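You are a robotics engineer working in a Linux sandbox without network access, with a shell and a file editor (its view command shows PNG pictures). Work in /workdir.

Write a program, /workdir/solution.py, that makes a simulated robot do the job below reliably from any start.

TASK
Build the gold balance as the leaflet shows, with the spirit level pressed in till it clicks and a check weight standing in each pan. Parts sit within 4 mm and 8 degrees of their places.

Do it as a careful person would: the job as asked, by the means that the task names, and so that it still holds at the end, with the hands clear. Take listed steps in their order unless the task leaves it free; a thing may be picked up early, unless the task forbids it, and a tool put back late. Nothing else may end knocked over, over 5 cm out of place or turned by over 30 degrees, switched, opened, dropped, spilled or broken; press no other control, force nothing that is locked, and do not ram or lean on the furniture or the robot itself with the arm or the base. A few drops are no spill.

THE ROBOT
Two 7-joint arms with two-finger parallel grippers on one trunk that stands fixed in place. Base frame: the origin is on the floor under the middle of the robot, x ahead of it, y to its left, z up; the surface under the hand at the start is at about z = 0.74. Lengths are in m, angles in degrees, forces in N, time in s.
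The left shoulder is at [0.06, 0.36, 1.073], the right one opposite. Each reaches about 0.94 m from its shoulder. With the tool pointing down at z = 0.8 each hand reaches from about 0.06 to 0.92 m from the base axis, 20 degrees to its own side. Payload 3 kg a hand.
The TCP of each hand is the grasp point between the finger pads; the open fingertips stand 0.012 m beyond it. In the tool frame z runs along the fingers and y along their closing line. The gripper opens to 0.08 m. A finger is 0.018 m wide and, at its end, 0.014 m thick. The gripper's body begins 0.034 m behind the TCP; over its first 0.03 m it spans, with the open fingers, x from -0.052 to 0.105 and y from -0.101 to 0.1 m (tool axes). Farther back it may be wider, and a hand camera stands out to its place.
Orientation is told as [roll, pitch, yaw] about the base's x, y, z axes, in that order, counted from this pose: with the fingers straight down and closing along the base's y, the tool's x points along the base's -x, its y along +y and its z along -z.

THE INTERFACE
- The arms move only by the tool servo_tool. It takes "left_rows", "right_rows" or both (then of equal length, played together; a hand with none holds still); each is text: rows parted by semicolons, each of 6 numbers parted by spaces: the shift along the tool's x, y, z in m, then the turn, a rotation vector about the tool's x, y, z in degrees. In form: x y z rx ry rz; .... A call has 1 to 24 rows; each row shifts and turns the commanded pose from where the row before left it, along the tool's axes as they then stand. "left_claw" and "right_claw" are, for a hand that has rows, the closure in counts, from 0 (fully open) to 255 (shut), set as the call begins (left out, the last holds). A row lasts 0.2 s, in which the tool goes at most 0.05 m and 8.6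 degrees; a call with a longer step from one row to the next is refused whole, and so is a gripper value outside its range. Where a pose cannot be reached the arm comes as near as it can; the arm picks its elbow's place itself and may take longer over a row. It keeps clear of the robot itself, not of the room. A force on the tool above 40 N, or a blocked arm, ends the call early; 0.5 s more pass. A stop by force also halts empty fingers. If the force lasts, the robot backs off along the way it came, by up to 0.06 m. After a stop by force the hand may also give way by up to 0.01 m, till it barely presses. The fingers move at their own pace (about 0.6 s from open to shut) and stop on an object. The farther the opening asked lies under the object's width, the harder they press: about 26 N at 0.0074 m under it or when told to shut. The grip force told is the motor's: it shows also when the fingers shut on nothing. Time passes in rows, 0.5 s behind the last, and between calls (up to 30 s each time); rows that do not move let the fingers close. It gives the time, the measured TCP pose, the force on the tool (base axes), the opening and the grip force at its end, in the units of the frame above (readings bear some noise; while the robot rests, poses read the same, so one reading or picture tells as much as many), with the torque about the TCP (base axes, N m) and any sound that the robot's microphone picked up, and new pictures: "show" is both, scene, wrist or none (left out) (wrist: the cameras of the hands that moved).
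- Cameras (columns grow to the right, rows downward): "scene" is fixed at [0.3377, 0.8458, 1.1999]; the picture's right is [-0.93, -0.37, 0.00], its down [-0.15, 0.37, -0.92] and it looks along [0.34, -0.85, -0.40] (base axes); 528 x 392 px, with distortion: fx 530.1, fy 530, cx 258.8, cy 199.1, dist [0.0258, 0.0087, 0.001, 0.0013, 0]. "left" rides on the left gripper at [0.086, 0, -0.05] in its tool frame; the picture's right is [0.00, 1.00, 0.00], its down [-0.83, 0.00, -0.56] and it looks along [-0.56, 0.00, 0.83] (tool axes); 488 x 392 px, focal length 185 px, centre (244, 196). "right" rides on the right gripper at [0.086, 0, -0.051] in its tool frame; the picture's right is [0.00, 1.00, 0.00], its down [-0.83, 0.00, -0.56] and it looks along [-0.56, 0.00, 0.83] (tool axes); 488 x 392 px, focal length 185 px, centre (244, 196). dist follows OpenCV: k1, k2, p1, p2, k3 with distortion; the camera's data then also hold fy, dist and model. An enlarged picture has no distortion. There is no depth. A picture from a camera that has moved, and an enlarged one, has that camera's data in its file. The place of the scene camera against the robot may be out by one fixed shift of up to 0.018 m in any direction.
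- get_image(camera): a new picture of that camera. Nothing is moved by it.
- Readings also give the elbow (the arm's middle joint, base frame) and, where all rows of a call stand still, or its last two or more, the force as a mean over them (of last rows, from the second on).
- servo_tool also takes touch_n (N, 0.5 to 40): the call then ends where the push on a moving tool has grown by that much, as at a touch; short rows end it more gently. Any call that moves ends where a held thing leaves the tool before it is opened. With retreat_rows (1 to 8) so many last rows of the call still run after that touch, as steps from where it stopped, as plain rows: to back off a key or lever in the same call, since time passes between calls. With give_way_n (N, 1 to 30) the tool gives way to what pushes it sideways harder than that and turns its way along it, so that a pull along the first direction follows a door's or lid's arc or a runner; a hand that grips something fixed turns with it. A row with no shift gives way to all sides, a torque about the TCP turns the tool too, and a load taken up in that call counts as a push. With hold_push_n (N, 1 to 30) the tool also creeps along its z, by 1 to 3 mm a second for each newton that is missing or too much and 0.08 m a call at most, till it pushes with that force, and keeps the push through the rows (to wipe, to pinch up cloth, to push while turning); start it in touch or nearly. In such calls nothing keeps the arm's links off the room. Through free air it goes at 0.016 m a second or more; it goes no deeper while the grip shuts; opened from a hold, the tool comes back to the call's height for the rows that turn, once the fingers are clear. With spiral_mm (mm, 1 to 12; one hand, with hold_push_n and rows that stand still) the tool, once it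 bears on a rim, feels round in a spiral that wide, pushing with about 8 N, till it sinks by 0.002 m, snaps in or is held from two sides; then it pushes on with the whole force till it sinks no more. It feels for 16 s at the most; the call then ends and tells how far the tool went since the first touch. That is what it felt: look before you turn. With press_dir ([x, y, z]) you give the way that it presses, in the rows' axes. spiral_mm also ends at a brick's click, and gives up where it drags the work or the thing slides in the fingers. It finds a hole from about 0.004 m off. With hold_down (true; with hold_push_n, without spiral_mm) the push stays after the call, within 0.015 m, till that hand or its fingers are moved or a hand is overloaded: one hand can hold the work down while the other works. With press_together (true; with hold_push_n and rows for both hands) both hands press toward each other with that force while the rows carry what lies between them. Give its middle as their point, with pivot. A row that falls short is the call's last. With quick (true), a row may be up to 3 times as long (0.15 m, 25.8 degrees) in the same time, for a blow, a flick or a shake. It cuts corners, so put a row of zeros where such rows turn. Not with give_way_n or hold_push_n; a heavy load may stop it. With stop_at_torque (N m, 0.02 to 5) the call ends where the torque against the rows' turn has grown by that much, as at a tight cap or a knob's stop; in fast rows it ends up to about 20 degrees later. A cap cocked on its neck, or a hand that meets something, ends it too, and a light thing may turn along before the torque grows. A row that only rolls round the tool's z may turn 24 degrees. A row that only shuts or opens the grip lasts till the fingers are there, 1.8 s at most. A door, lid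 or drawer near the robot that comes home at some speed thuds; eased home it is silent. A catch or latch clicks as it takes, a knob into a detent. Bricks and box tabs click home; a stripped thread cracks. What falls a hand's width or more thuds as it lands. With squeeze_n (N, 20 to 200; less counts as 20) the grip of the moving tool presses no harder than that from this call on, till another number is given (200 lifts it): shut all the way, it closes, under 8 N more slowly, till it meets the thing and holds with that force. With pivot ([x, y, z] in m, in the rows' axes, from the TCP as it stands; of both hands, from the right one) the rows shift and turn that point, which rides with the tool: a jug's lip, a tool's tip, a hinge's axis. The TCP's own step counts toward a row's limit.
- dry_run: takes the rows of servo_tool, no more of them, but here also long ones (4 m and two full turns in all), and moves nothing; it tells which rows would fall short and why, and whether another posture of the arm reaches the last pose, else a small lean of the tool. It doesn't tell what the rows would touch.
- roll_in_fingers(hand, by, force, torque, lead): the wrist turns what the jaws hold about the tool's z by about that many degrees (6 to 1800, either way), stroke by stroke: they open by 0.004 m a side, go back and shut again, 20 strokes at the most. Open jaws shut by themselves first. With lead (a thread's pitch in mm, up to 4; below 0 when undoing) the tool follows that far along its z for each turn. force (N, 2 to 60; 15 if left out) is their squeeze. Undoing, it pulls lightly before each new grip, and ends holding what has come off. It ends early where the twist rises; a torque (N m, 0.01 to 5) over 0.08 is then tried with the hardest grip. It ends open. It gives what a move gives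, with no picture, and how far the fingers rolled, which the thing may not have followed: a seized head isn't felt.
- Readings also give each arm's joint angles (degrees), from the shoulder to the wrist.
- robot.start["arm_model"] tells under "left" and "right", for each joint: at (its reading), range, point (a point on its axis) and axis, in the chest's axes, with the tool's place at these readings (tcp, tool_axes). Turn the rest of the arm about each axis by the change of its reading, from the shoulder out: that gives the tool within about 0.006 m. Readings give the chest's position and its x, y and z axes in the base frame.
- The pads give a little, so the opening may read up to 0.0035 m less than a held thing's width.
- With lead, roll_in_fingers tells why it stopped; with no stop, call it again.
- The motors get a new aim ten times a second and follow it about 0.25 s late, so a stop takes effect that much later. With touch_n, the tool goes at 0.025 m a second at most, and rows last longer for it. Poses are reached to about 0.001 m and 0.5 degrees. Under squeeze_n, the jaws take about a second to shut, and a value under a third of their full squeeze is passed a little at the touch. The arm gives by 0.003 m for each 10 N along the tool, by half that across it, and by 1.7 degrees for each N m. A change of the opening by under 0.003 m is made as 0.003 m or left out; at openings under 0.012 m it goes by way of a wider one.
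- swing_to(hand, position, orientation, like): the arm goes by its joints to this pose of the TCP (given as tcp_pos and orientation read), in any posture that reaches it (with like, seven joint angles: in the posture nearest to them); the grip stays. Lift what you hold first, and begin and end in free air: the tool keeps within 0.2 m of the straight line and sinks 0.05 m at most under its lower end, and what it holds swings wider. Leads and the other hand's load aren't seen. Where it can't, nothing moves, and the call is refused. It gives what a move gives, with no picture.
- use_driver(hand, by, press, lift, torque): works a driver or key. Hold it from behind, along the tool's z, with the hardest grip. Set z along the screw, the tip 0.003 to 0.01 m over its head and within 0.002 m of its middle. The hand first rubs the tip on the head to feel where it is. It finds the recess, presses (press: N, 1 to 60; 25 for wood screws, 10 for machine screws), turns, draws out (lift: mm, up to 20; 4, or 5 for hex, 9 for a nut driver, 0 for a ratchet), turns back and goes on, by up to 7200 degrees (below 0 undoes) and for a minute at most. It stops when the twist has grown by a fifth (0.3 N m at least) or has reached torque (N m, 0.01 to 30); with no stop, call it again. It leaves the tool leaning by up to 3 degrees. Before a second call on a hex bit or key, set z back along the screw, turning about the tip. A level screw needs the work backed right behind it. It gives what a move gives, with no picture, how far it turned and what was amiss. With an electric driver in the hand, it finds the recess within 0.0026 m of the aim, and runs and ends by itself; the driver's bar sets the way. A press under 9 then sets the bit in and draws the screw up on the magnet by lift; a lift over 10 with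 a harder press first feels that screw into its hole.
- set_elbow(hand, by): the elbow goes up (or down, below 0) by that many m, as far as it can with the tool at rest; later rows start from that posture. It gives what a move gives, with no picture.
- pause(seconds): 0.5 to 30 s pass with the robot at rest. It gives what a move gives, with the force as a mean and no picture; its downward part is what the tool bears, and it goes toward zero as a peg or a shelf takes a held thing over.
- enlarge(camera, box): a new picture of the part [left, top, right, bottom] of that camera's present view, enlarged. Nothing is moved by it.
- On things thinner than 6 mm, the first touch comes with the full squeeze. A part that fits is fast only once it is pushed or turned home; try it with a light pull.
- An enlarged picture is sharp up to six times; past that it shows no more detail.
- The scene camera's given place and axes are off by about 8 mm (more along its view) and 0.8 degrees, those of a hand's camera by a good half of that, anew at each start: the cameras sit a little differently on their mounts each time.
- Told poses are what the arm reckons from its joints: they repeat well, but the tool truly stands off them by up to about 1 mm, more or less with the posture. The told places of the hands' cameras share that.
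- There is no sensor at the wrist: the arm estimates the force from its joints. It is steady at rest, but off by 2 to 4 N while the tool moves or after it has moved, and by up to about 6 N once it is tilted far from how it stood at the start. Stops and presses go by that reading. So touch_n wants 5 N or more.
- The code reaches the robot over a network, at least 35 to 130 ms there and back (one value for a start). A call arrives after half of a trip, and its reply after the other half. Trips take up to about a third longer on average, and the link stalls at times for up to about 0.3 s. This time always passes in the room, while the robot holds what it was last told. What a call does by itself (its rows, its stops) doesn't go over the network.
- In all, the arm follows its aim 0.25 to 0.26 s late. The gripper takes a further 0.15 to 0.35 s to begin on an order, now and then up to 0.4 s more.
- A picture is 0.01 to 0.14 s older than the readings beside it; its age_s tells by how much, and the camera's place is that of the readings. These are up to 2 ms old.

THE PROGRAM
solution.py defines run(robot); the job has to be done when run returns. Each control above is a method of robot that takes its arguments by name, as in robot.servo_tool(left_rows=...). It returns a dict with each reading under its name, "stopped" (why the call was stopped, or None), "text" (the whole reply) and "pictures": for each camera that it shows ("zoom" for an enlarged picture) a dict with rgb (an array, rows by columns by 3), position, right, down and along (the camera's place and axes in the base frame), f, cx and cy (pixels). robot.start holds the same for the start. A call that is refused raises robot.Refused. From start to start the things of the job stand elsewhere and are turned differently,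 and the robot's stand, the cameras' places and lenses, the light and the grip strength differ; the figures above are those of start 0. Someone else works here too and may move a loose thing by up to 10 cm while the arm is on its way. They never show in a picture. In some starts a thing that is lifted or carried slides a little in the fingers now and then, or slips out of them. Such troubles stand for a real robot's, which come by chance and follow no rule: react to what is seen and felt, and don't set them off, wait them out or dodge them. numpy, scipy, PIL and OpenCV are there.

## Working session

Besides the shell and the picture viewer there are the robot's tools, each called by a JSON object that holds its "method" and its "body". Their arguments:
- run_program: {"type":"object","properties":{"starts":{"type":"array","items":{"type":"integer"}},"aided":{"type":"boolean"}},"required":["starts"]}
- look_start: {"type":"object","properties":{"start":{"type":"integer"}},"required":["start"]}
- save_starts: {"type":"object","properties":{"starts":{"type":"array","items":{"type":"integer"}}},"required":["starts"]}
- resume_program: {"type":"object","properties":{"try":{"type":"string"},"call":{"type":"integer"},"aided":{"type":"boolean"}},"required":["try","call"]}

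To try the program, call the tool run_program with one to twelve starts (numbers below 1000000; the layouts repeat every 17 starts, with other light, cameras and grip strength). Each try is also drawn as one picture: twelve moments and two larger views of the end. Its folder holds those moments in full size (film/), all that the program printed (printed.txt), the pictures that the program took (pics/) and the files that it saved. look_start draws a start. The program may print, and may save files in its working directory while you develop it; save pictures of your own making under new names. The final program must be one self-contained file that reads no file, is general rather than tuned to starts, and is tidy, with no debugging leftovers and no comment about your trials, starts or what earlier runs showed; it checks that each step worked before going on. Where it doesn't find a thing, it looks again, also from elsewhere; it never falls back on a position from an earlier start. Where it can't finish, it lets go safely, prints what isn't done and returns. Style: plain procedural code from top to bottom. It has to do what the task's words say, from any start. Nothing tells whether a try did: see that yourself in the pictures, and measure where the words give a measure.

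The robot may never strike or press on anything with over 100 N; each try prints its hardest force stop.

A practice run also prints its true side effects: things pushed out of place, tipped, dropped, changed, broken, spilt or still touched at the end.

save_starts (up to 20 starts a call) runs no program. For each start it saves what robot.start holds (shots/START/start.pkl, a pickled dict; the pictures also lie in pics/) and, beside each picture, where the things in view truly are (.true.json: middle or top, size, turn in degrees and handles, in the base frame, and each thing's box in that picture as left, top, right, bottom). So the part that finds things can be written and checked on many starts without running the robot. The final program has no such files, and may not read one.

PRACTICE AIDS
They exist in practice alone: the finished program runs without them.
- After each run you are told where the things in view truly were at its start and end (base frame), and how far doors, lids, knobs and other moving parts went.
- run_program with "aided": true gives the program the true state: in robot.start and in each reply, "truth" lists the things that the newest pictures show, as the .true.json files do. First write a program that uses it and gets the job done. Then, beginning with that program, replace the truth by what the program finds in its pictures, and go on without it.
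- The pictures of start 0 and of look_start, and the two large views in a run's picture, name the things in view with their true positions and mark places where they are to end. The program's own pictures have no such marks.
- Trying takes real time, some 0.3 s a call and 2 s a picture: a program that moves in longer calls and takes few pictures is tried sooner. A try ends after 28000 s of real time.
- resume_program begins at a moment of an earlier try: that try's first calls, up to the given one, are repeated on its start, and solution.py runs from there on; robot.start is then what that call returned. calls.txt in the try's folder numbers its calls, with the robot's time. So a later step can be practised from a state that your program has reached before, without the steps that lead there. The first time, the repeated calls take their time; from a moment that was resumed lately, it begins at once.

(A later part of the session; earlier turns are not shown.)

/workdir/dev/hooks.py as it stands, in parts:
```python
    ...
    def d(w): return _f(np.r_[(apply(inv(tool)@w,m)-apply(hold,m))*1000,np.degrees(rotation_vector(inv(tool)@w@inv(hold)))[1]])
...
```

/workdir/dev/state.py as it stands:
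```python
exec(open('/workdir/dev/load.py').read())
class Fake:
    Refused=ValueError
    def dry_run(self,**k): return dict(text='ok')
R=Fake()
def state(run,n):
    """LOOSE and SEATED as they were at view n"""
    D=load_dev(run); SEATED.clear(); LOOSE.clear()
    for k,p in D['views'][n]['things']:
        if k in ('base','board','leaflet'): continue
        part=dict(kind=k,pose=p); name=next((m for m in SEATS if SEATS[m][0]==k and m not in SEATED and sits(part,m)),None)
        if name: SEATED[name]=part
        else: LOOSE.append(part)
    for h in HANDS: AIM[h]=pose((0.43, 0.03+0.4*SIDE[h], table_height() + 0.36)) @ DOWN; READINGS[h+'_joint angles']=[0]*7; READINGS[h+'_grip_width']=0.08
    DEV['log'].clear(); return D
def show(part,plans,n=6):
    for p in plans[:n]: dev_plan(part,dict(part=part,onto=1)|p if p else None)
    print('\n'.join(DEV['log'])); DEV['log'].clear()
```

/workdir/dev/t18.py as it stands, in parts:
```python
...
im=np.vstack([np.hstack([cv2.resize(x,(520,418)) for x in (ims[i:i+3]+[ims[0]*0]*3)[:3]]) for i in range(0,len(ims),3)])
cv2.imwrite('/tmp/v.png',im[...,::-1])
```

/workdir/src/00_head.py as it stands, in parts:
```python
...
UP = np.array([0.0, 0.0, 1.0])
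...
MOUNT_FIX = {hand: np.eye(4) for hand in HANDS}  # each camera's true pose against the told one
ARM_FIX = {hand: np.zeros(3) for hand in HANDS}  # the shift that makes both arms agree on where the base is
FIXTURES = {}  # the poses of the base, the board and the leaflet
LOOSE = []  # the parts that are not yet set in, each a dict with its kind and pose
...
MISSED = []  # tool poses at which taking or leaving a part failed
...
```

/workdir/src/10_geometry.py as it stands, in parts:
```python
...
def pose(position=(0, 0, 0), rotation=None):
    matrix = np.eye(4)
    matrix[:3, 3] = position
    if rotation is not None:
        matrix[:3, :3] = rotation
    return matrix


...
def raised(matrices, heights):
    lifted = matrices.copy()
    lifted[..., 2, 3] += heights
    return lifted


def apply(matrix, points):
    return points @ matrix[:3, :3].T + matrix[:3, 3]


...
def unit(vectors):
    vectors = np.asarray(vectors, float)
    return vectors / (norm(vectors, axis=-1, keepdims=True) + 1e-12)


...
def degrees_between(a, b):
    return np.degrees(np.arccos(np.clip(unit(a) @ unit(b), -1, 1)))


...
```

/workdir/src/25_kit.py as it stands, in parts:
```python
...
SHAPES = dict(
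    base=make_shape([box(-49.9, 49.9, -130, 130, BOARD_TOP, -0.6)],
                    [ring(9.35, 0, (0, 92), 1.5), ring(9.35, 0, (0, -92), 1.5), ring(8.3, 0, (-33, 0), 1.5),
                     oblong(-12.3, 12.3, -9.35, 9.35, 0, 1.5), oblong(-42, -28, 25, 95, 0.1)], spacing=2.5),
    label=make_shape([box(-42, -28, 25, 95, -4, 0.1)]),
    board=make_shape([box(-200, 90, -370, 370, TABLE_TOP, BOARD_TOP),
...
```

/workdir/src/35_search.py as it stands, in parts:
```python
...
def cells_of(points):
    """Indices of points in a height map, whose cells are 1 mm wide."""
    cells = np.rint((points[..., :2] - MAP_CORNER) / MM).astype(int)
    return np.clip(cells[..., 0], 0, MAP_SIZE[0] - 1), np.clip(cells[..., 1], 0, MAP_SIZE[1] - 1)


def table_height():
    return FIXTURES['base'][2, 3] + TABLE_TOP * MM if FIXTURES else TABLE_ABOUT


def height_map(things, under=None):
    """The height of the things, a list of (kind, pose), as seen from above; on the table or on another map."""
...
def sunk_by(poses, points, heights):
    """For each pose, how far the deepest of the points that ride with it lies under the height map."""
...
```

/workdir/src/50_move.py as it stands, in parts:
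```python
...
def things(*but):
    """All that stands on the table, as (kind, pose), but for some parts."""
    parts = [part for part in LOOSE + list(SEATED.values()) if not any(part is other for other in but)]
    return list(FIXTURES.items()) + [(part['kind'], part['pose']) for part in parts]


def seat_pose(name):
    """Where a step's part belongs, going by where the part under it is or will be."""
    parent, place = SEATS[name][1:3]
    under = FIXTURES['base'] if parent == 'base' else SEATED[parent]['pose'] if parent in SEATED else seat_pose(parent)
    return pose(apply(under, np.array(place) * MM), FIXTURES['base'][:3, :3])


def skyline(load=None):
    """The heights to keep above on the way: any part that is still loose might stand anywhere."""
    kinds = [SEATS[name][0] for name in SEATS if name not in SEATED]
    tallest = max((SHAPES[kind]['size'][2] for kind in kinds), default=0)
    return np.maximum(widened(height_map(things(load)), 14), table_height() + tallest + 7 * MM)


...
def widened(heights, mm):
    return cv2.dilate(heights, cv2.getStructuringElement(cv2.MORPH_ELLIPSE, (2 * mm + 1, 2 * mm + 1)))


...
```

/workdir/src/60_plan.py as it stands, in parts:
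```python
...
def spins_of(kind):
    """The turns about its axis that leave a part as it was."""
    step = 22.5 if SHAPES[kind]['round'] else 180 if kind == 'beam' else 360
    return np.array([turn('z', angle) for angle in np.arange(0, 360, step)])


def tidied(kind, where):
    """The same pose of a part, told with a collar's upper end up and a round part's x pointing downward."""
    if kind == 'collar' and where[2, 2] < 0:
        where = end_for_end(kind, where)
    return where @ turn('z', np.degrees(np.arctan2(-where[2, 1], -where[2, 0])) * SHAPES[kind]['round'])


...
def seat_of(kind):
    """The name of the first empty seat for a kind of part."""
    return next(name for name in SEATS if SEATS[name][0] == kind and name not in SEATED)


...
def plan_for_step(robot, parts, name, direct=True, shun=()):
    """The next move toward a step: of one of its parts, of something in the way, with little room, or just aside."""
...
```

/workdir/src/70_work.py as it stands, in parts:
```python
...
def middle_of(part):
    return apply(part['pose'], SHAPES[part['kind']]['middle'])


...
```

```bash
cd /workdir && cat > dev/drops.py <<'EOF'
"""my own rough physics: where do dropped parts come to rest? -> dev/drops.pkl"""
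exec(open('/workdir/dev/state.py').read())
import mujoco,re
from scipy.spatial.transform import Slerp
def geoms(kind,extra=''):
    return ''.join('<geom type="mesh" mesh="%s%d" %s/>'%(kind,i,extra) for i in range(len(SHAPES[kind]['corners'])))
ASSETS=''.join('<mesh name="%s%d" vertex="%s"/>'%(k,i,' '.join('%.5f'%x for x in c.ravel())) for k in SHAPES for i,c in enumerate(SHAPES[k]['corners']) if k not in('hand','finger','label'))
def pq(T): return 'pos="%f %f %f" quat="%f %f %f %f"'%(*T[:3,3],*Rotation.from_matrix(T[:3,:3]).as_quat(scalar_first=True))
def simulate(part,T,v,w):
    b=FIXTURES['base'][:3,3]
    xml='<mujoco><option timestep="0.001" cone="elliptic"/><default><geom condim="6" friction="0.6 0.002 0.00006" solref="0.005 0.6" density="8000"/></default><asset>%s</asset><worldbody>'%ASSETS
    xml+='<geom type="box" size="0.4 0.56 0.05" pos="%f %f %f"/>'%(b[0]+0.12,b[1],table_height()-0.05)
    for k,p in things(part): xml+='<body %s>%s</body>'%(pq(p),geoms(k))
    xml+='<body %s><freejoint/>%s</body></worldbody></mujoco>'%(pq(T),geoms(part['kind']))
    m=mujoco.MjModel.from_xml_string(xml); d=mujoco.MjData(m); d.qvel[:3]=v; d.qvel[3:]=w
    for i in range(60):
        mujoco.mj_step(m,d,100)
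        if d.qpos[2]<0.6 or (i>4 and abs(d.qvel[:3]).max()<1e-3 and abs(d.qvel[3:]).max()<0.05): break
    return pose(d.qpos[:3],Rotation.from_quat(d.qpos[3:],scalar_first=True).as_matrix())
rng=np.random.default_rng(0); out=[]
runs=['013_start0','013_start1','013_start16','013_start2','013_start7','014_start11','014_start4','014_start5','014_start9','015_start20','015_start25','015_start27','015_start31','015_start21','012_start14','011_start15','011_start6']
for run in runs:
    L=open(f'/workdir/runs/{run}/log.txt').read()
    for m in re.finditer(r'plan (\w+) \w+ final.*\npregrasp@(\d+)',L):
        kind,n=m[1],int(m[2])
        try: D=state(run,n)
        except Exception as e: print(run,e); break
        tool=D['views'][n]['tool']; parts=[p for p in LOOSE if p['kind']==kind]
        if not parts: continue
        part=min(parts,key=lambda p:norm((middle_of(p)-tool[:3,3])[:2])); name=seat_of(kind); seat=seat_pose(name)
        seat=max(seat@spins_of(kind),key=lambda s:np.trace(s[:3,:3].T@part['pose'][:3,:3]))
        for rep in range(2):
            t=np.clip(rng.uniform(-0.25,1.0),0,1); top=max(skyline(part)[cells_of(np.linspace(part['pose'][:3,3],seat[:3,3],30))].max()+0.016,0)
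            Rm=Slerp([0,1],Rotation.from_matrix([part['pose'][:3,:3],seat[:3,:3]]))(t).as_matrix()
            T=pose(part['pose'][:3,3]*(1-t)+seat[:3,3]*t,Rm); T[2,3]=top-(SHAPES[kind]['skin']@Rm.T)[:,2].min()-(rng.uniform(0,0.06) if t==0 else 0)
            v=unit((seat-part['pose'])[:3,3]*[1,1,0])*0.17*(t>0)+rng.normal(size=3)*0.02
            E=simulate(part,T,v,rng.normal(size=3)*1.0)
            out.append(dict(run=run,n=n,kind=kind,name=name,index=[i for i,p in enumerate(LOOSE) if p is part][0],pose=E,dist=norm((E-T)[:2,3])))
    print(run,len(out),flush=True)
pickle.dump(out,open('/workdir/dev/drops.pkl','wb'))
for k in dict.fromkeys(o['kind'] for o in out):
    O=[o for o in out if o['kind']==k]
    print(k,len(O),'off table',sum(o['pose'][2,3]<0.7 for o in O),'dist',np.percentile([o['dist'] for o in O],[50,90]),'tilts',sorted(collections.Counter(int(round(degrees_between(o['pose'][:3,2],UP)/10)*10) for o in O).items()))
EOF
time python dev/drops.py 2>&1 | tail -30
```

```text
013_start0 26
013_start1 54
013_start16 86
013_start2 122
013_start7 154
014_start11 186
014_start4 222
014_start5 230
014_start9 264
015_start20 314
015_start25 348
015_start27 368
015_start31 376
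015_start21 396
012_start14 396
011_start15 426
011_start6 458
level 34 off table 0 dist [0.03 0.09] tilts [(0, 7), (90, 21), (180, 6)]
pillar 32 off table 0 dist [0.03 0.07] tilts [(0, 2), (60, 1), (80, 2), (90, 19), (100, 3), (110, 2), (120, 2), (130, 1)]
post 62 off table 1 dist [0.03 0.11] tilts [(0, 5), (70, 3), (80, 2), (90, 48), (100, 2), (120, 1), (130, 1)]
plate 34 off table 0 dist [0.04 0.14] tilts [(10, 1), (70, 1), (80, 4), (90, 16), (100, 5), (110, 5), (120, 1), (130, 1)]
beam 28 off table 0 dist [0.01 0.04] tilts [(0, 14), (10, 2), (20, 1), (30, 3), (50, 1), (60, 1), (70, 2), (90, 1), (110, 1), (140, 1), (160, 1)]
collar 54 off table 0 dist [0.03 0.07] tilts [(0, 17), (90, 27), (180, 10)]
carrier 62 off table 0 dist [0.04 0.11] tilts [(0, 1), (40, 1), (60, 2), (70, 2), (80, 47), (90, 2), (100, 5), (110, 1), (120, 1)]
pan 58 off table 1 dist [0.03 0.12] tilts [(0, 26), (10, 2), (20, 2), (30, 4), (40, 3), (50, 1), (60, 3), (70, 2), (140, 1), (150, 1), (180, 13)]
weight 68 off table 0 dist [0.04 0.11] tilts [(0, 8), (40, 1), (80, 1), (90, 55), (100, 1), (180, 2)]
pointer 26 off table 0 dist [0.03 0.06] tilts [(0, 1), (50, 2), (70, 1), (80, 1), (90, 20), (110, 1)]
real	2m51.621s
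user	3m57.710s
sys	0m11.814s
```

```bash
cd /workdir && sed -i 's/solref="0.005 0.6"/solref="0.006 1"/' dev/drops.py && python dev/drops.py 2>&1 | tail -10; cat > dev/t23.py <<'EOF'
"""planner coverage on the simulated drops: t23.py PART OF [index...]"""
exec(open('/workdir/dev/state.py').read())
O=pickle.load(open('/workdir/dev/drops.pkl','rb'))
_ld=functools.lru_cache(1)(load_dev)
def load_dev(run):
    D=_ld(run); MOUNT_FIX.update(D['fix']); ARM_FIX.update(D['arm']); FIXTURES.clear(); FIXTURES.update(D['fixtures']); return D
make_way_for=lambda *a:None
def setup(o):
    state(o['run'],o['n']); part=LOOSE[o['index']]; part['pose']=tidied(o['kind'],o['pose']); MISSED.clear(); return part
def chain(o):
    part=setup(o); steps=[]
    for i in range(6):
        plan=plan_for_step(R,[part],o['name'])
        if not plan: return False,steps
        steps.append('%s%s%.0f'%('' if plan['part'] is part else plan['part']['kind']+':','F' if plan['onto'] else 'P' if 'push' in plan else 'S',plan['cost']))
        if plan['onto']: return True,steps
        plan['part']['pose']=tidied(plan['part']['kind'],plan['goal']@inv(plan['tilt']))
    return False,steps
if __name__=='__main__' and len(sys.argv)>2:
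  k,of=int(sys.argv[1]),int(sys.argv[2]); idx=list(map(int,sys.argv[3:])) or range(len(O))
  for i in list(idx)[k::of]:
    o=O[i]
    if o['pose'][2,3]<0.7: print(i,o['kind'],'OFF TABLE'); continue
    t0=time.time(); ok,steps=chain(o); rel=apply(inv(FIXTURES['base'])@o['pose'],SHAPES[o['kind']]['middle'])*1000
    print(i,'ok' if ok else 'FAIL',o['kind'],rel.round().astype(int),'base x %.2f'%FIXTURES['base'][0,3],'tilt %.0f'%degrees_between(o['pose'][:3,2],UP),steps,'%.0fs'%(time.time()-t0),flush=True)
EOF
export OMP_NUM_THREADS=1 OPENBLAS_NUM_THREADS=1; nohup python dev/t23.py 0 2 > /tmp/c0.txt 2>&1 &
OMP_NUM_THREADS=1 OPENBLAS_NUM_THREADS=1 nohup python dev/t23.py 1 2 > /tmp/c1.txt 2>&1 &
sleep 330; cat /tmp/c0.txt /tmp/c1.txt | wc -l;  grep -h -v " ok " /tmp/c0.txt /tmp/c1.txt
```

```text
level 34 off table 0 dist [0.02 0.04] tilts [(0, 17), (90, 13), (180, 4)]
pillar 32 off table 0 dist [0.03 0.05] tilts [(0, 2), (60, 2), (80, 4), (90, 13), (100, 4), (110, 4), (120, 3)]
post 62 off table 0 dist [0.03 0.08] tilts [(0, 7), (70, 2), (80, 4), (90, 43), (100, 3), (110, 1), (120, 1), (130, 1)]
plate 34 off table 0 dist [0.03 0.14] tilts [(10, 1), (30, 1), (70, 1), (80, 5), (90, 15), (100, 6), (110, 3), (130, 2)]
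beam 28 off table 0 dist [0.01 0.03] tilts [(0, 15), (10, 2), (20, 3), (30, 1), (40, 1), (60, 1), (90, 1), (120, 1), (140, 2), (170, 1)]
collar 54 off table 0 dist [0.03 0.03] tilts [(0, 47), (50, 1), (90, 3), (180, 3)]
carrier 62 off table 0 dist [0.03 0.07] tilts [(40, 6), (60, 2), (70, 1), (80, 47), (90, 2), (100, 3), (130, 1)]
pan 58 off table 0 dist [0.03 0.09] tilts [(0, 33), (10, 2), (20, 2), (30, 4), (40, 3), (50, 2), (60, 2), (70, 1), (130, 2), (150, 2), (170, 2), (180, 3)]
weight 68 off table 0 dist [0.03 0.07] tilts [(0, 9), (80, 1), (90, 57), (100, 1)]
pointer 26 off table 0 dist [0.03 0.06] tilts [(0, 1), (50, 1), (60, 1), (70, 1), (80, 1), (90, 20), (140, 1)]
124
10 FAIL plate [143 -50  -3] base x 0.73 tilt 102 [] 9s
12 FAIL beam [ 3 14 73] base x 0.73 tilt 58 [] 1s
18 FAIL pan [-117   36   -8] base x 0.73 tilt 170 [] 17s
24 FAIL weight [ -17 -156  -15] base x 0.73 tilt 90 [] 1s
28 FAIL pillar [81  4 -3] base x 0.78 tilt 105 [] 29s
34 FAIL plate [-53  44  -1] base x 0.78 tilt 127 [] 10s
36 FAIL beam [-70  16 -15] base x 0.78 tilt 138 [] 1s
44 FAIL carrier [56 10 -3] base x 0.78 tilt 36 [] 1s
48 FAIL pan [  0 148   1] base x 0.78 tilt 146 [] 13s
60 FAIL post [-22 153 -15] base x 0.78 tilt 90 [] 4s
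62 FAIL plate [111  11 -26] base x 0.78 tilt 81 [] 1s
66 FAIL collar [-12 301 -19] base x 0.78 tilt 0 [] 1s
70 FAIL pointer [ 11 -32   5] base x 0.78 tilt 90 [] 2s
80 FAIL weight [-33  64   8] base x 0.78 tilt 90 [] 1s
3 FAIL pillar [118 148 -18] base x 0.73 tilt 78 [] 2s
11 FAIL plate [-107   41  -23] base x 0.73 tilt 90 ['S7', 'S5', 'S5', 'S5', 'S5', 'S5'] 44s
23 FAIL weight [-20  91   8] base x 0.73 tilt 90 [] 1s
29 FAIL pillar [105  50 -17] base x 0.78 tilt 99 [] 1s
35 FAIL plate [-21  62   1] base x 0.78 tilt 90 [] 1s
45 FAIL carrier [115  20 -26] base x 0.78 tilt 79 [] 1s
55 FAIL level [-16 266 -16] base x 0.78 tilt 90 [] 3s
63 FAIL plate [ -8 120  15] base x 0.78 tilt 70 [] 1s
67 FAIL collar [-12 176 -17] base x 0.78 tilt 90 [] 1s
71 FAIL pointer [-20 143 -17] base x 0.78 tilt 87 [] 1s
83 FAIL weight [-44  15   8] base x 0.78 tilt 90 [] 1s
85 FAIL weight [-77 -61 -15] base x 0.78 tilt 90 [] 1s
101 FAIL collar [-97 217 -25] base x 0.78 tilt 1 [] 1s
103 FAIL pointer [ 6 41  5] base x 0.78 tilt 90 [] 1s
111 FAIL pan [-74 -56   0] base x 0.78 tilt 152 [] 13s
119 FAIL weight [-24  80  15] base x 0.78 tilt 0 [] 1s
131 FAIL plate [-32 182  -8] base x 0.68 tilt 92 [] 14s
133 FAIL beam [-73  17 -15] base x 0.68 tilt 138 [] 1s
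135 FAIL collar [-139  133  -25] base x 0.68 tilt 1 [] 2s
137 FAIL collar [ -5 -38   4] base x 0.68 tilt 0 [] 2s
139 FAIL collar [-160  -99  -25] base x 0.68 tilt 0 [] 2s
145 FAIL carrier [  2 -75   6] base x 0.68 tilt 79 [] 1s
```

```bash
cd /workdir && sleep 560; cat /tmp/c0.txt /tmp/c1.txt | wc -l
```

```text
156
```

```bash
cd /workdir && sleep 400; cat /tmp/c0.txt /tmp/c1.txt | wc -l; cat /tmp/c0.txt /tmp/c1.txt | awk '{n[$3]++; if($2!="ok") f[$3]++} END{for(k in n) print k,n[k],f[k]}'
```

```text
266
pan 34 8
pillar 16 6
weight 39 9
beam 16 4
level 16 3
plate 21 19
carrier 37 5
pointer 16 8
post 37 3
collar 34 16
```

```bash
cd /workdir && cat > dev/t24.py <<'EOF'
"""top views of simulated drops"""
_a=sys_argv=None
import sys; _a=sys.argv[1:]; sys.argv=sys.argv[:1]
exec(open('/workdir/dev/t23.py').read())
ims=[]
for i in map(int,_a):
    o=O[i]; part=setup(o); H=height_map(things(part)); P=height_map([(part['kind'],part['pose'])],under=0); t=table_height()
    g=np.clip(60+(H-t)*1400,0,255); im=np.dstack([g,g,g]); m=P>0; vis=m&(P>H-0.001)
    im[m]=im[m]*0.6+np.array([0,0,100]); im[vis]=np.c_[np.clip(100+(P[vis]-t)*3000,0,255),(P[vis]-t)*1500,0*P[vis]]
    r,c=cells_of(middle_of(part)); im=im[r-80:r+80,c-80:c+80][::-1,::-1].astype(np.uint8); im=cv2.resize(im,(240,240),interpolation=cv2.INTER_NEAREST)
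    cv2.putText(im,'%d %s t%.0f x%.2f'%(i,o['kind'],degrees_between(o['pose'][:3,2],UP),middle_of(part)[0]),(2,14),0,0.45,(0,255,0),1); ims.append(im)
while len(ims)%7: ims.append(ims[0]*0)
cv2.imwrite('/tmp/v.png',np.vstack([np.hstack(ims[i:i+7]) for i in range(0,len(ims),7)])[...,::-1])
EOF
sleep 420; cat /tmp/c0.txt /tmp/c1.txt | wc -l; cat /tmp/c0.txt /tmp/c1.txt | awk '{n[$3]++; if($2!="ok") f[$3]++} END{for(k in n) print k,n[k],f[k]}'; python dev/t24.py $(cat /tmp/c0.txt /tmp/c1.txt | grep FAIL | grep -E "weight|post|level|carrier|pointer" | sort -k3,3 | awk '{print $1}' | head -42)
```

```text
388
pan 50 9
pillar 24 10
weight 63 14
beam 23 5
level 27 4
plate 29 25
carrier 52 7
pointer 22 11
post 52 3
collar 46 18
```

View /tmp/v.png

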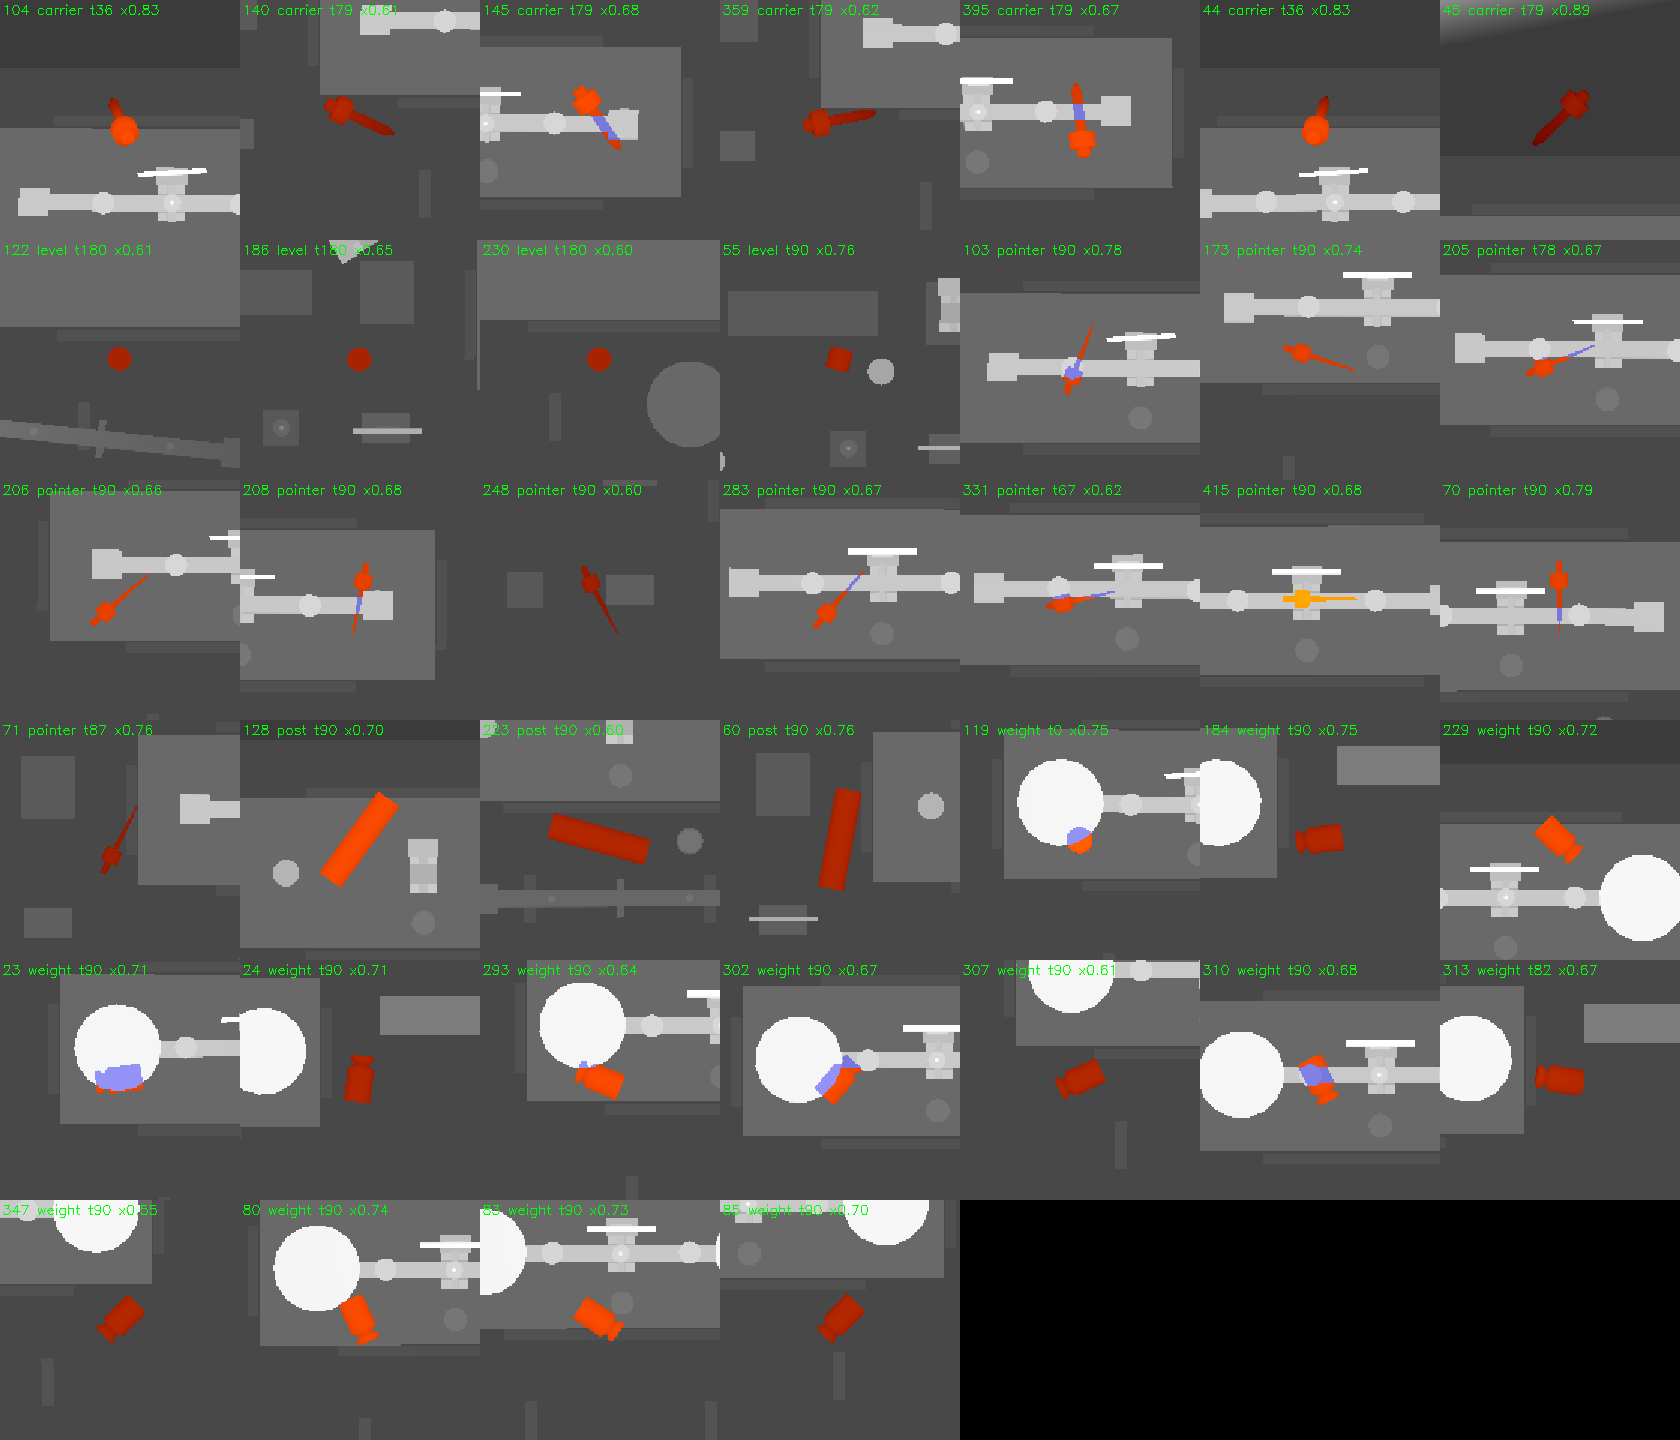

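```bash
cd /workdir && pkill -f t23.py; cat /tmp/c0.txt /tmp/c1.txt > /tmp/cov0.txt; python - <<'EOF'
import sys
sys.argv=['x']
exec(open('/workdir/dev/t23.py').read())
ch=[]
for i,o in enumerate(O):
    part=setup(o); H=-widened(-height_map(FIXTURES.items()),2)
    s=sunk_by(o['pose'][None],SHAPES[o['kind']]['fine_skin'],H)[0]
    if s>0.0008: o['pose']=raised(o['pose'],s); ch.append((i,o['kind'],round(s*1000,1)))
print(len(ch),ch)
pickle.dump(O,open('/workdir/dev/drops.pkl','wb'))
EOF
python dev/t24.py $(grep FAIL /tmp/cov0.txt | grep -E "plate|pillar|beam|pan" | sort -k3,3 | awk '{print $1}' | head -49); sed -n '/DROPPED.*616.3/,/STEP index/p' runs/015_start20/log.txt | cut -c1-160
```

```text
11 [(37, 'beam', np.float32(2.5)), (101, 'collar', np.float32(6.1)), (135, 'collar', np.float32(6.1)), (139, 'collar', np.float32(6.0)), (169, 'collar', np.float32(6.1)), (171, 'collar', np.float32(6.1)), (201, 'collar', np.float32(6.2)), (278, 'collar', np.float32(6.1)), (279, 'collar', np.float32(6.1)), (412, 'collar', np.float32(6.1)), (440, 'collar', np.float32(6.1))]
DROPPED 0.00 <[616.3 124.4 856.7] [-0.22 -1.40 -0.29]>
located@112 right plate plate 0.24 [616.2 129.4 790.0] err[-20.8 -29.6 24.0] tilt 7/92
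ELBOW right [23.3 -23.8 -30.6 151.5 -15.5 50.4 5.1]
found@139 pla20(637,159,t94)
located@139 left plate plate 0.79 [637.9 158.8 765.5] err[0.88 -0.17 -0.49] tilt 94/92
NO PLAN plate <[602.3 154.0 767.9] [-6.2 93.6 6.2]>
located@142 left plate plate 0.79 [637.5 159.0 765.9] err[0.52 0.02 -0.13] tilt 94/92
plan plate left final 16.1 w46 grip [-11 0 66] lean44 tw26 -> lean50 tw32 
pregrasp@145 plate 0.77 [0.19 0.23 0.12]
grasped 45.3 46.0 [-0.77 -0.17 0.16]
inhand@146 [0.89 0.82 0.76] [-0.92 0.29 0.49 -1.24] prior err[-0.10 0.48 0.15] tilt 0/2 fit err[0.87 0.77 0.54] tilt 1/2
parent pillar 0.78 [0.15 0.43 -0.00]
  call {'touch_n': 6} | row 3 (left hand): touch
lowered [0.72 -0.46 1.20] [-0.90 -2.40 -1.10]
ELBOW left [40.0 36.4 -8.8 99.2 -83.4 20.2 109.4]
ELBOW left [15.0 47.6 25.6 70.4 -20.3 66.3 9.4]
located@147 left plate plate 0.86 [698.6 -37.9 855.9] err[-0.45 0.15 -0.13] tilt 4/3
off seat index plate [0.85 0.21 0.59] 3.8
STEP index plate 753.8
```

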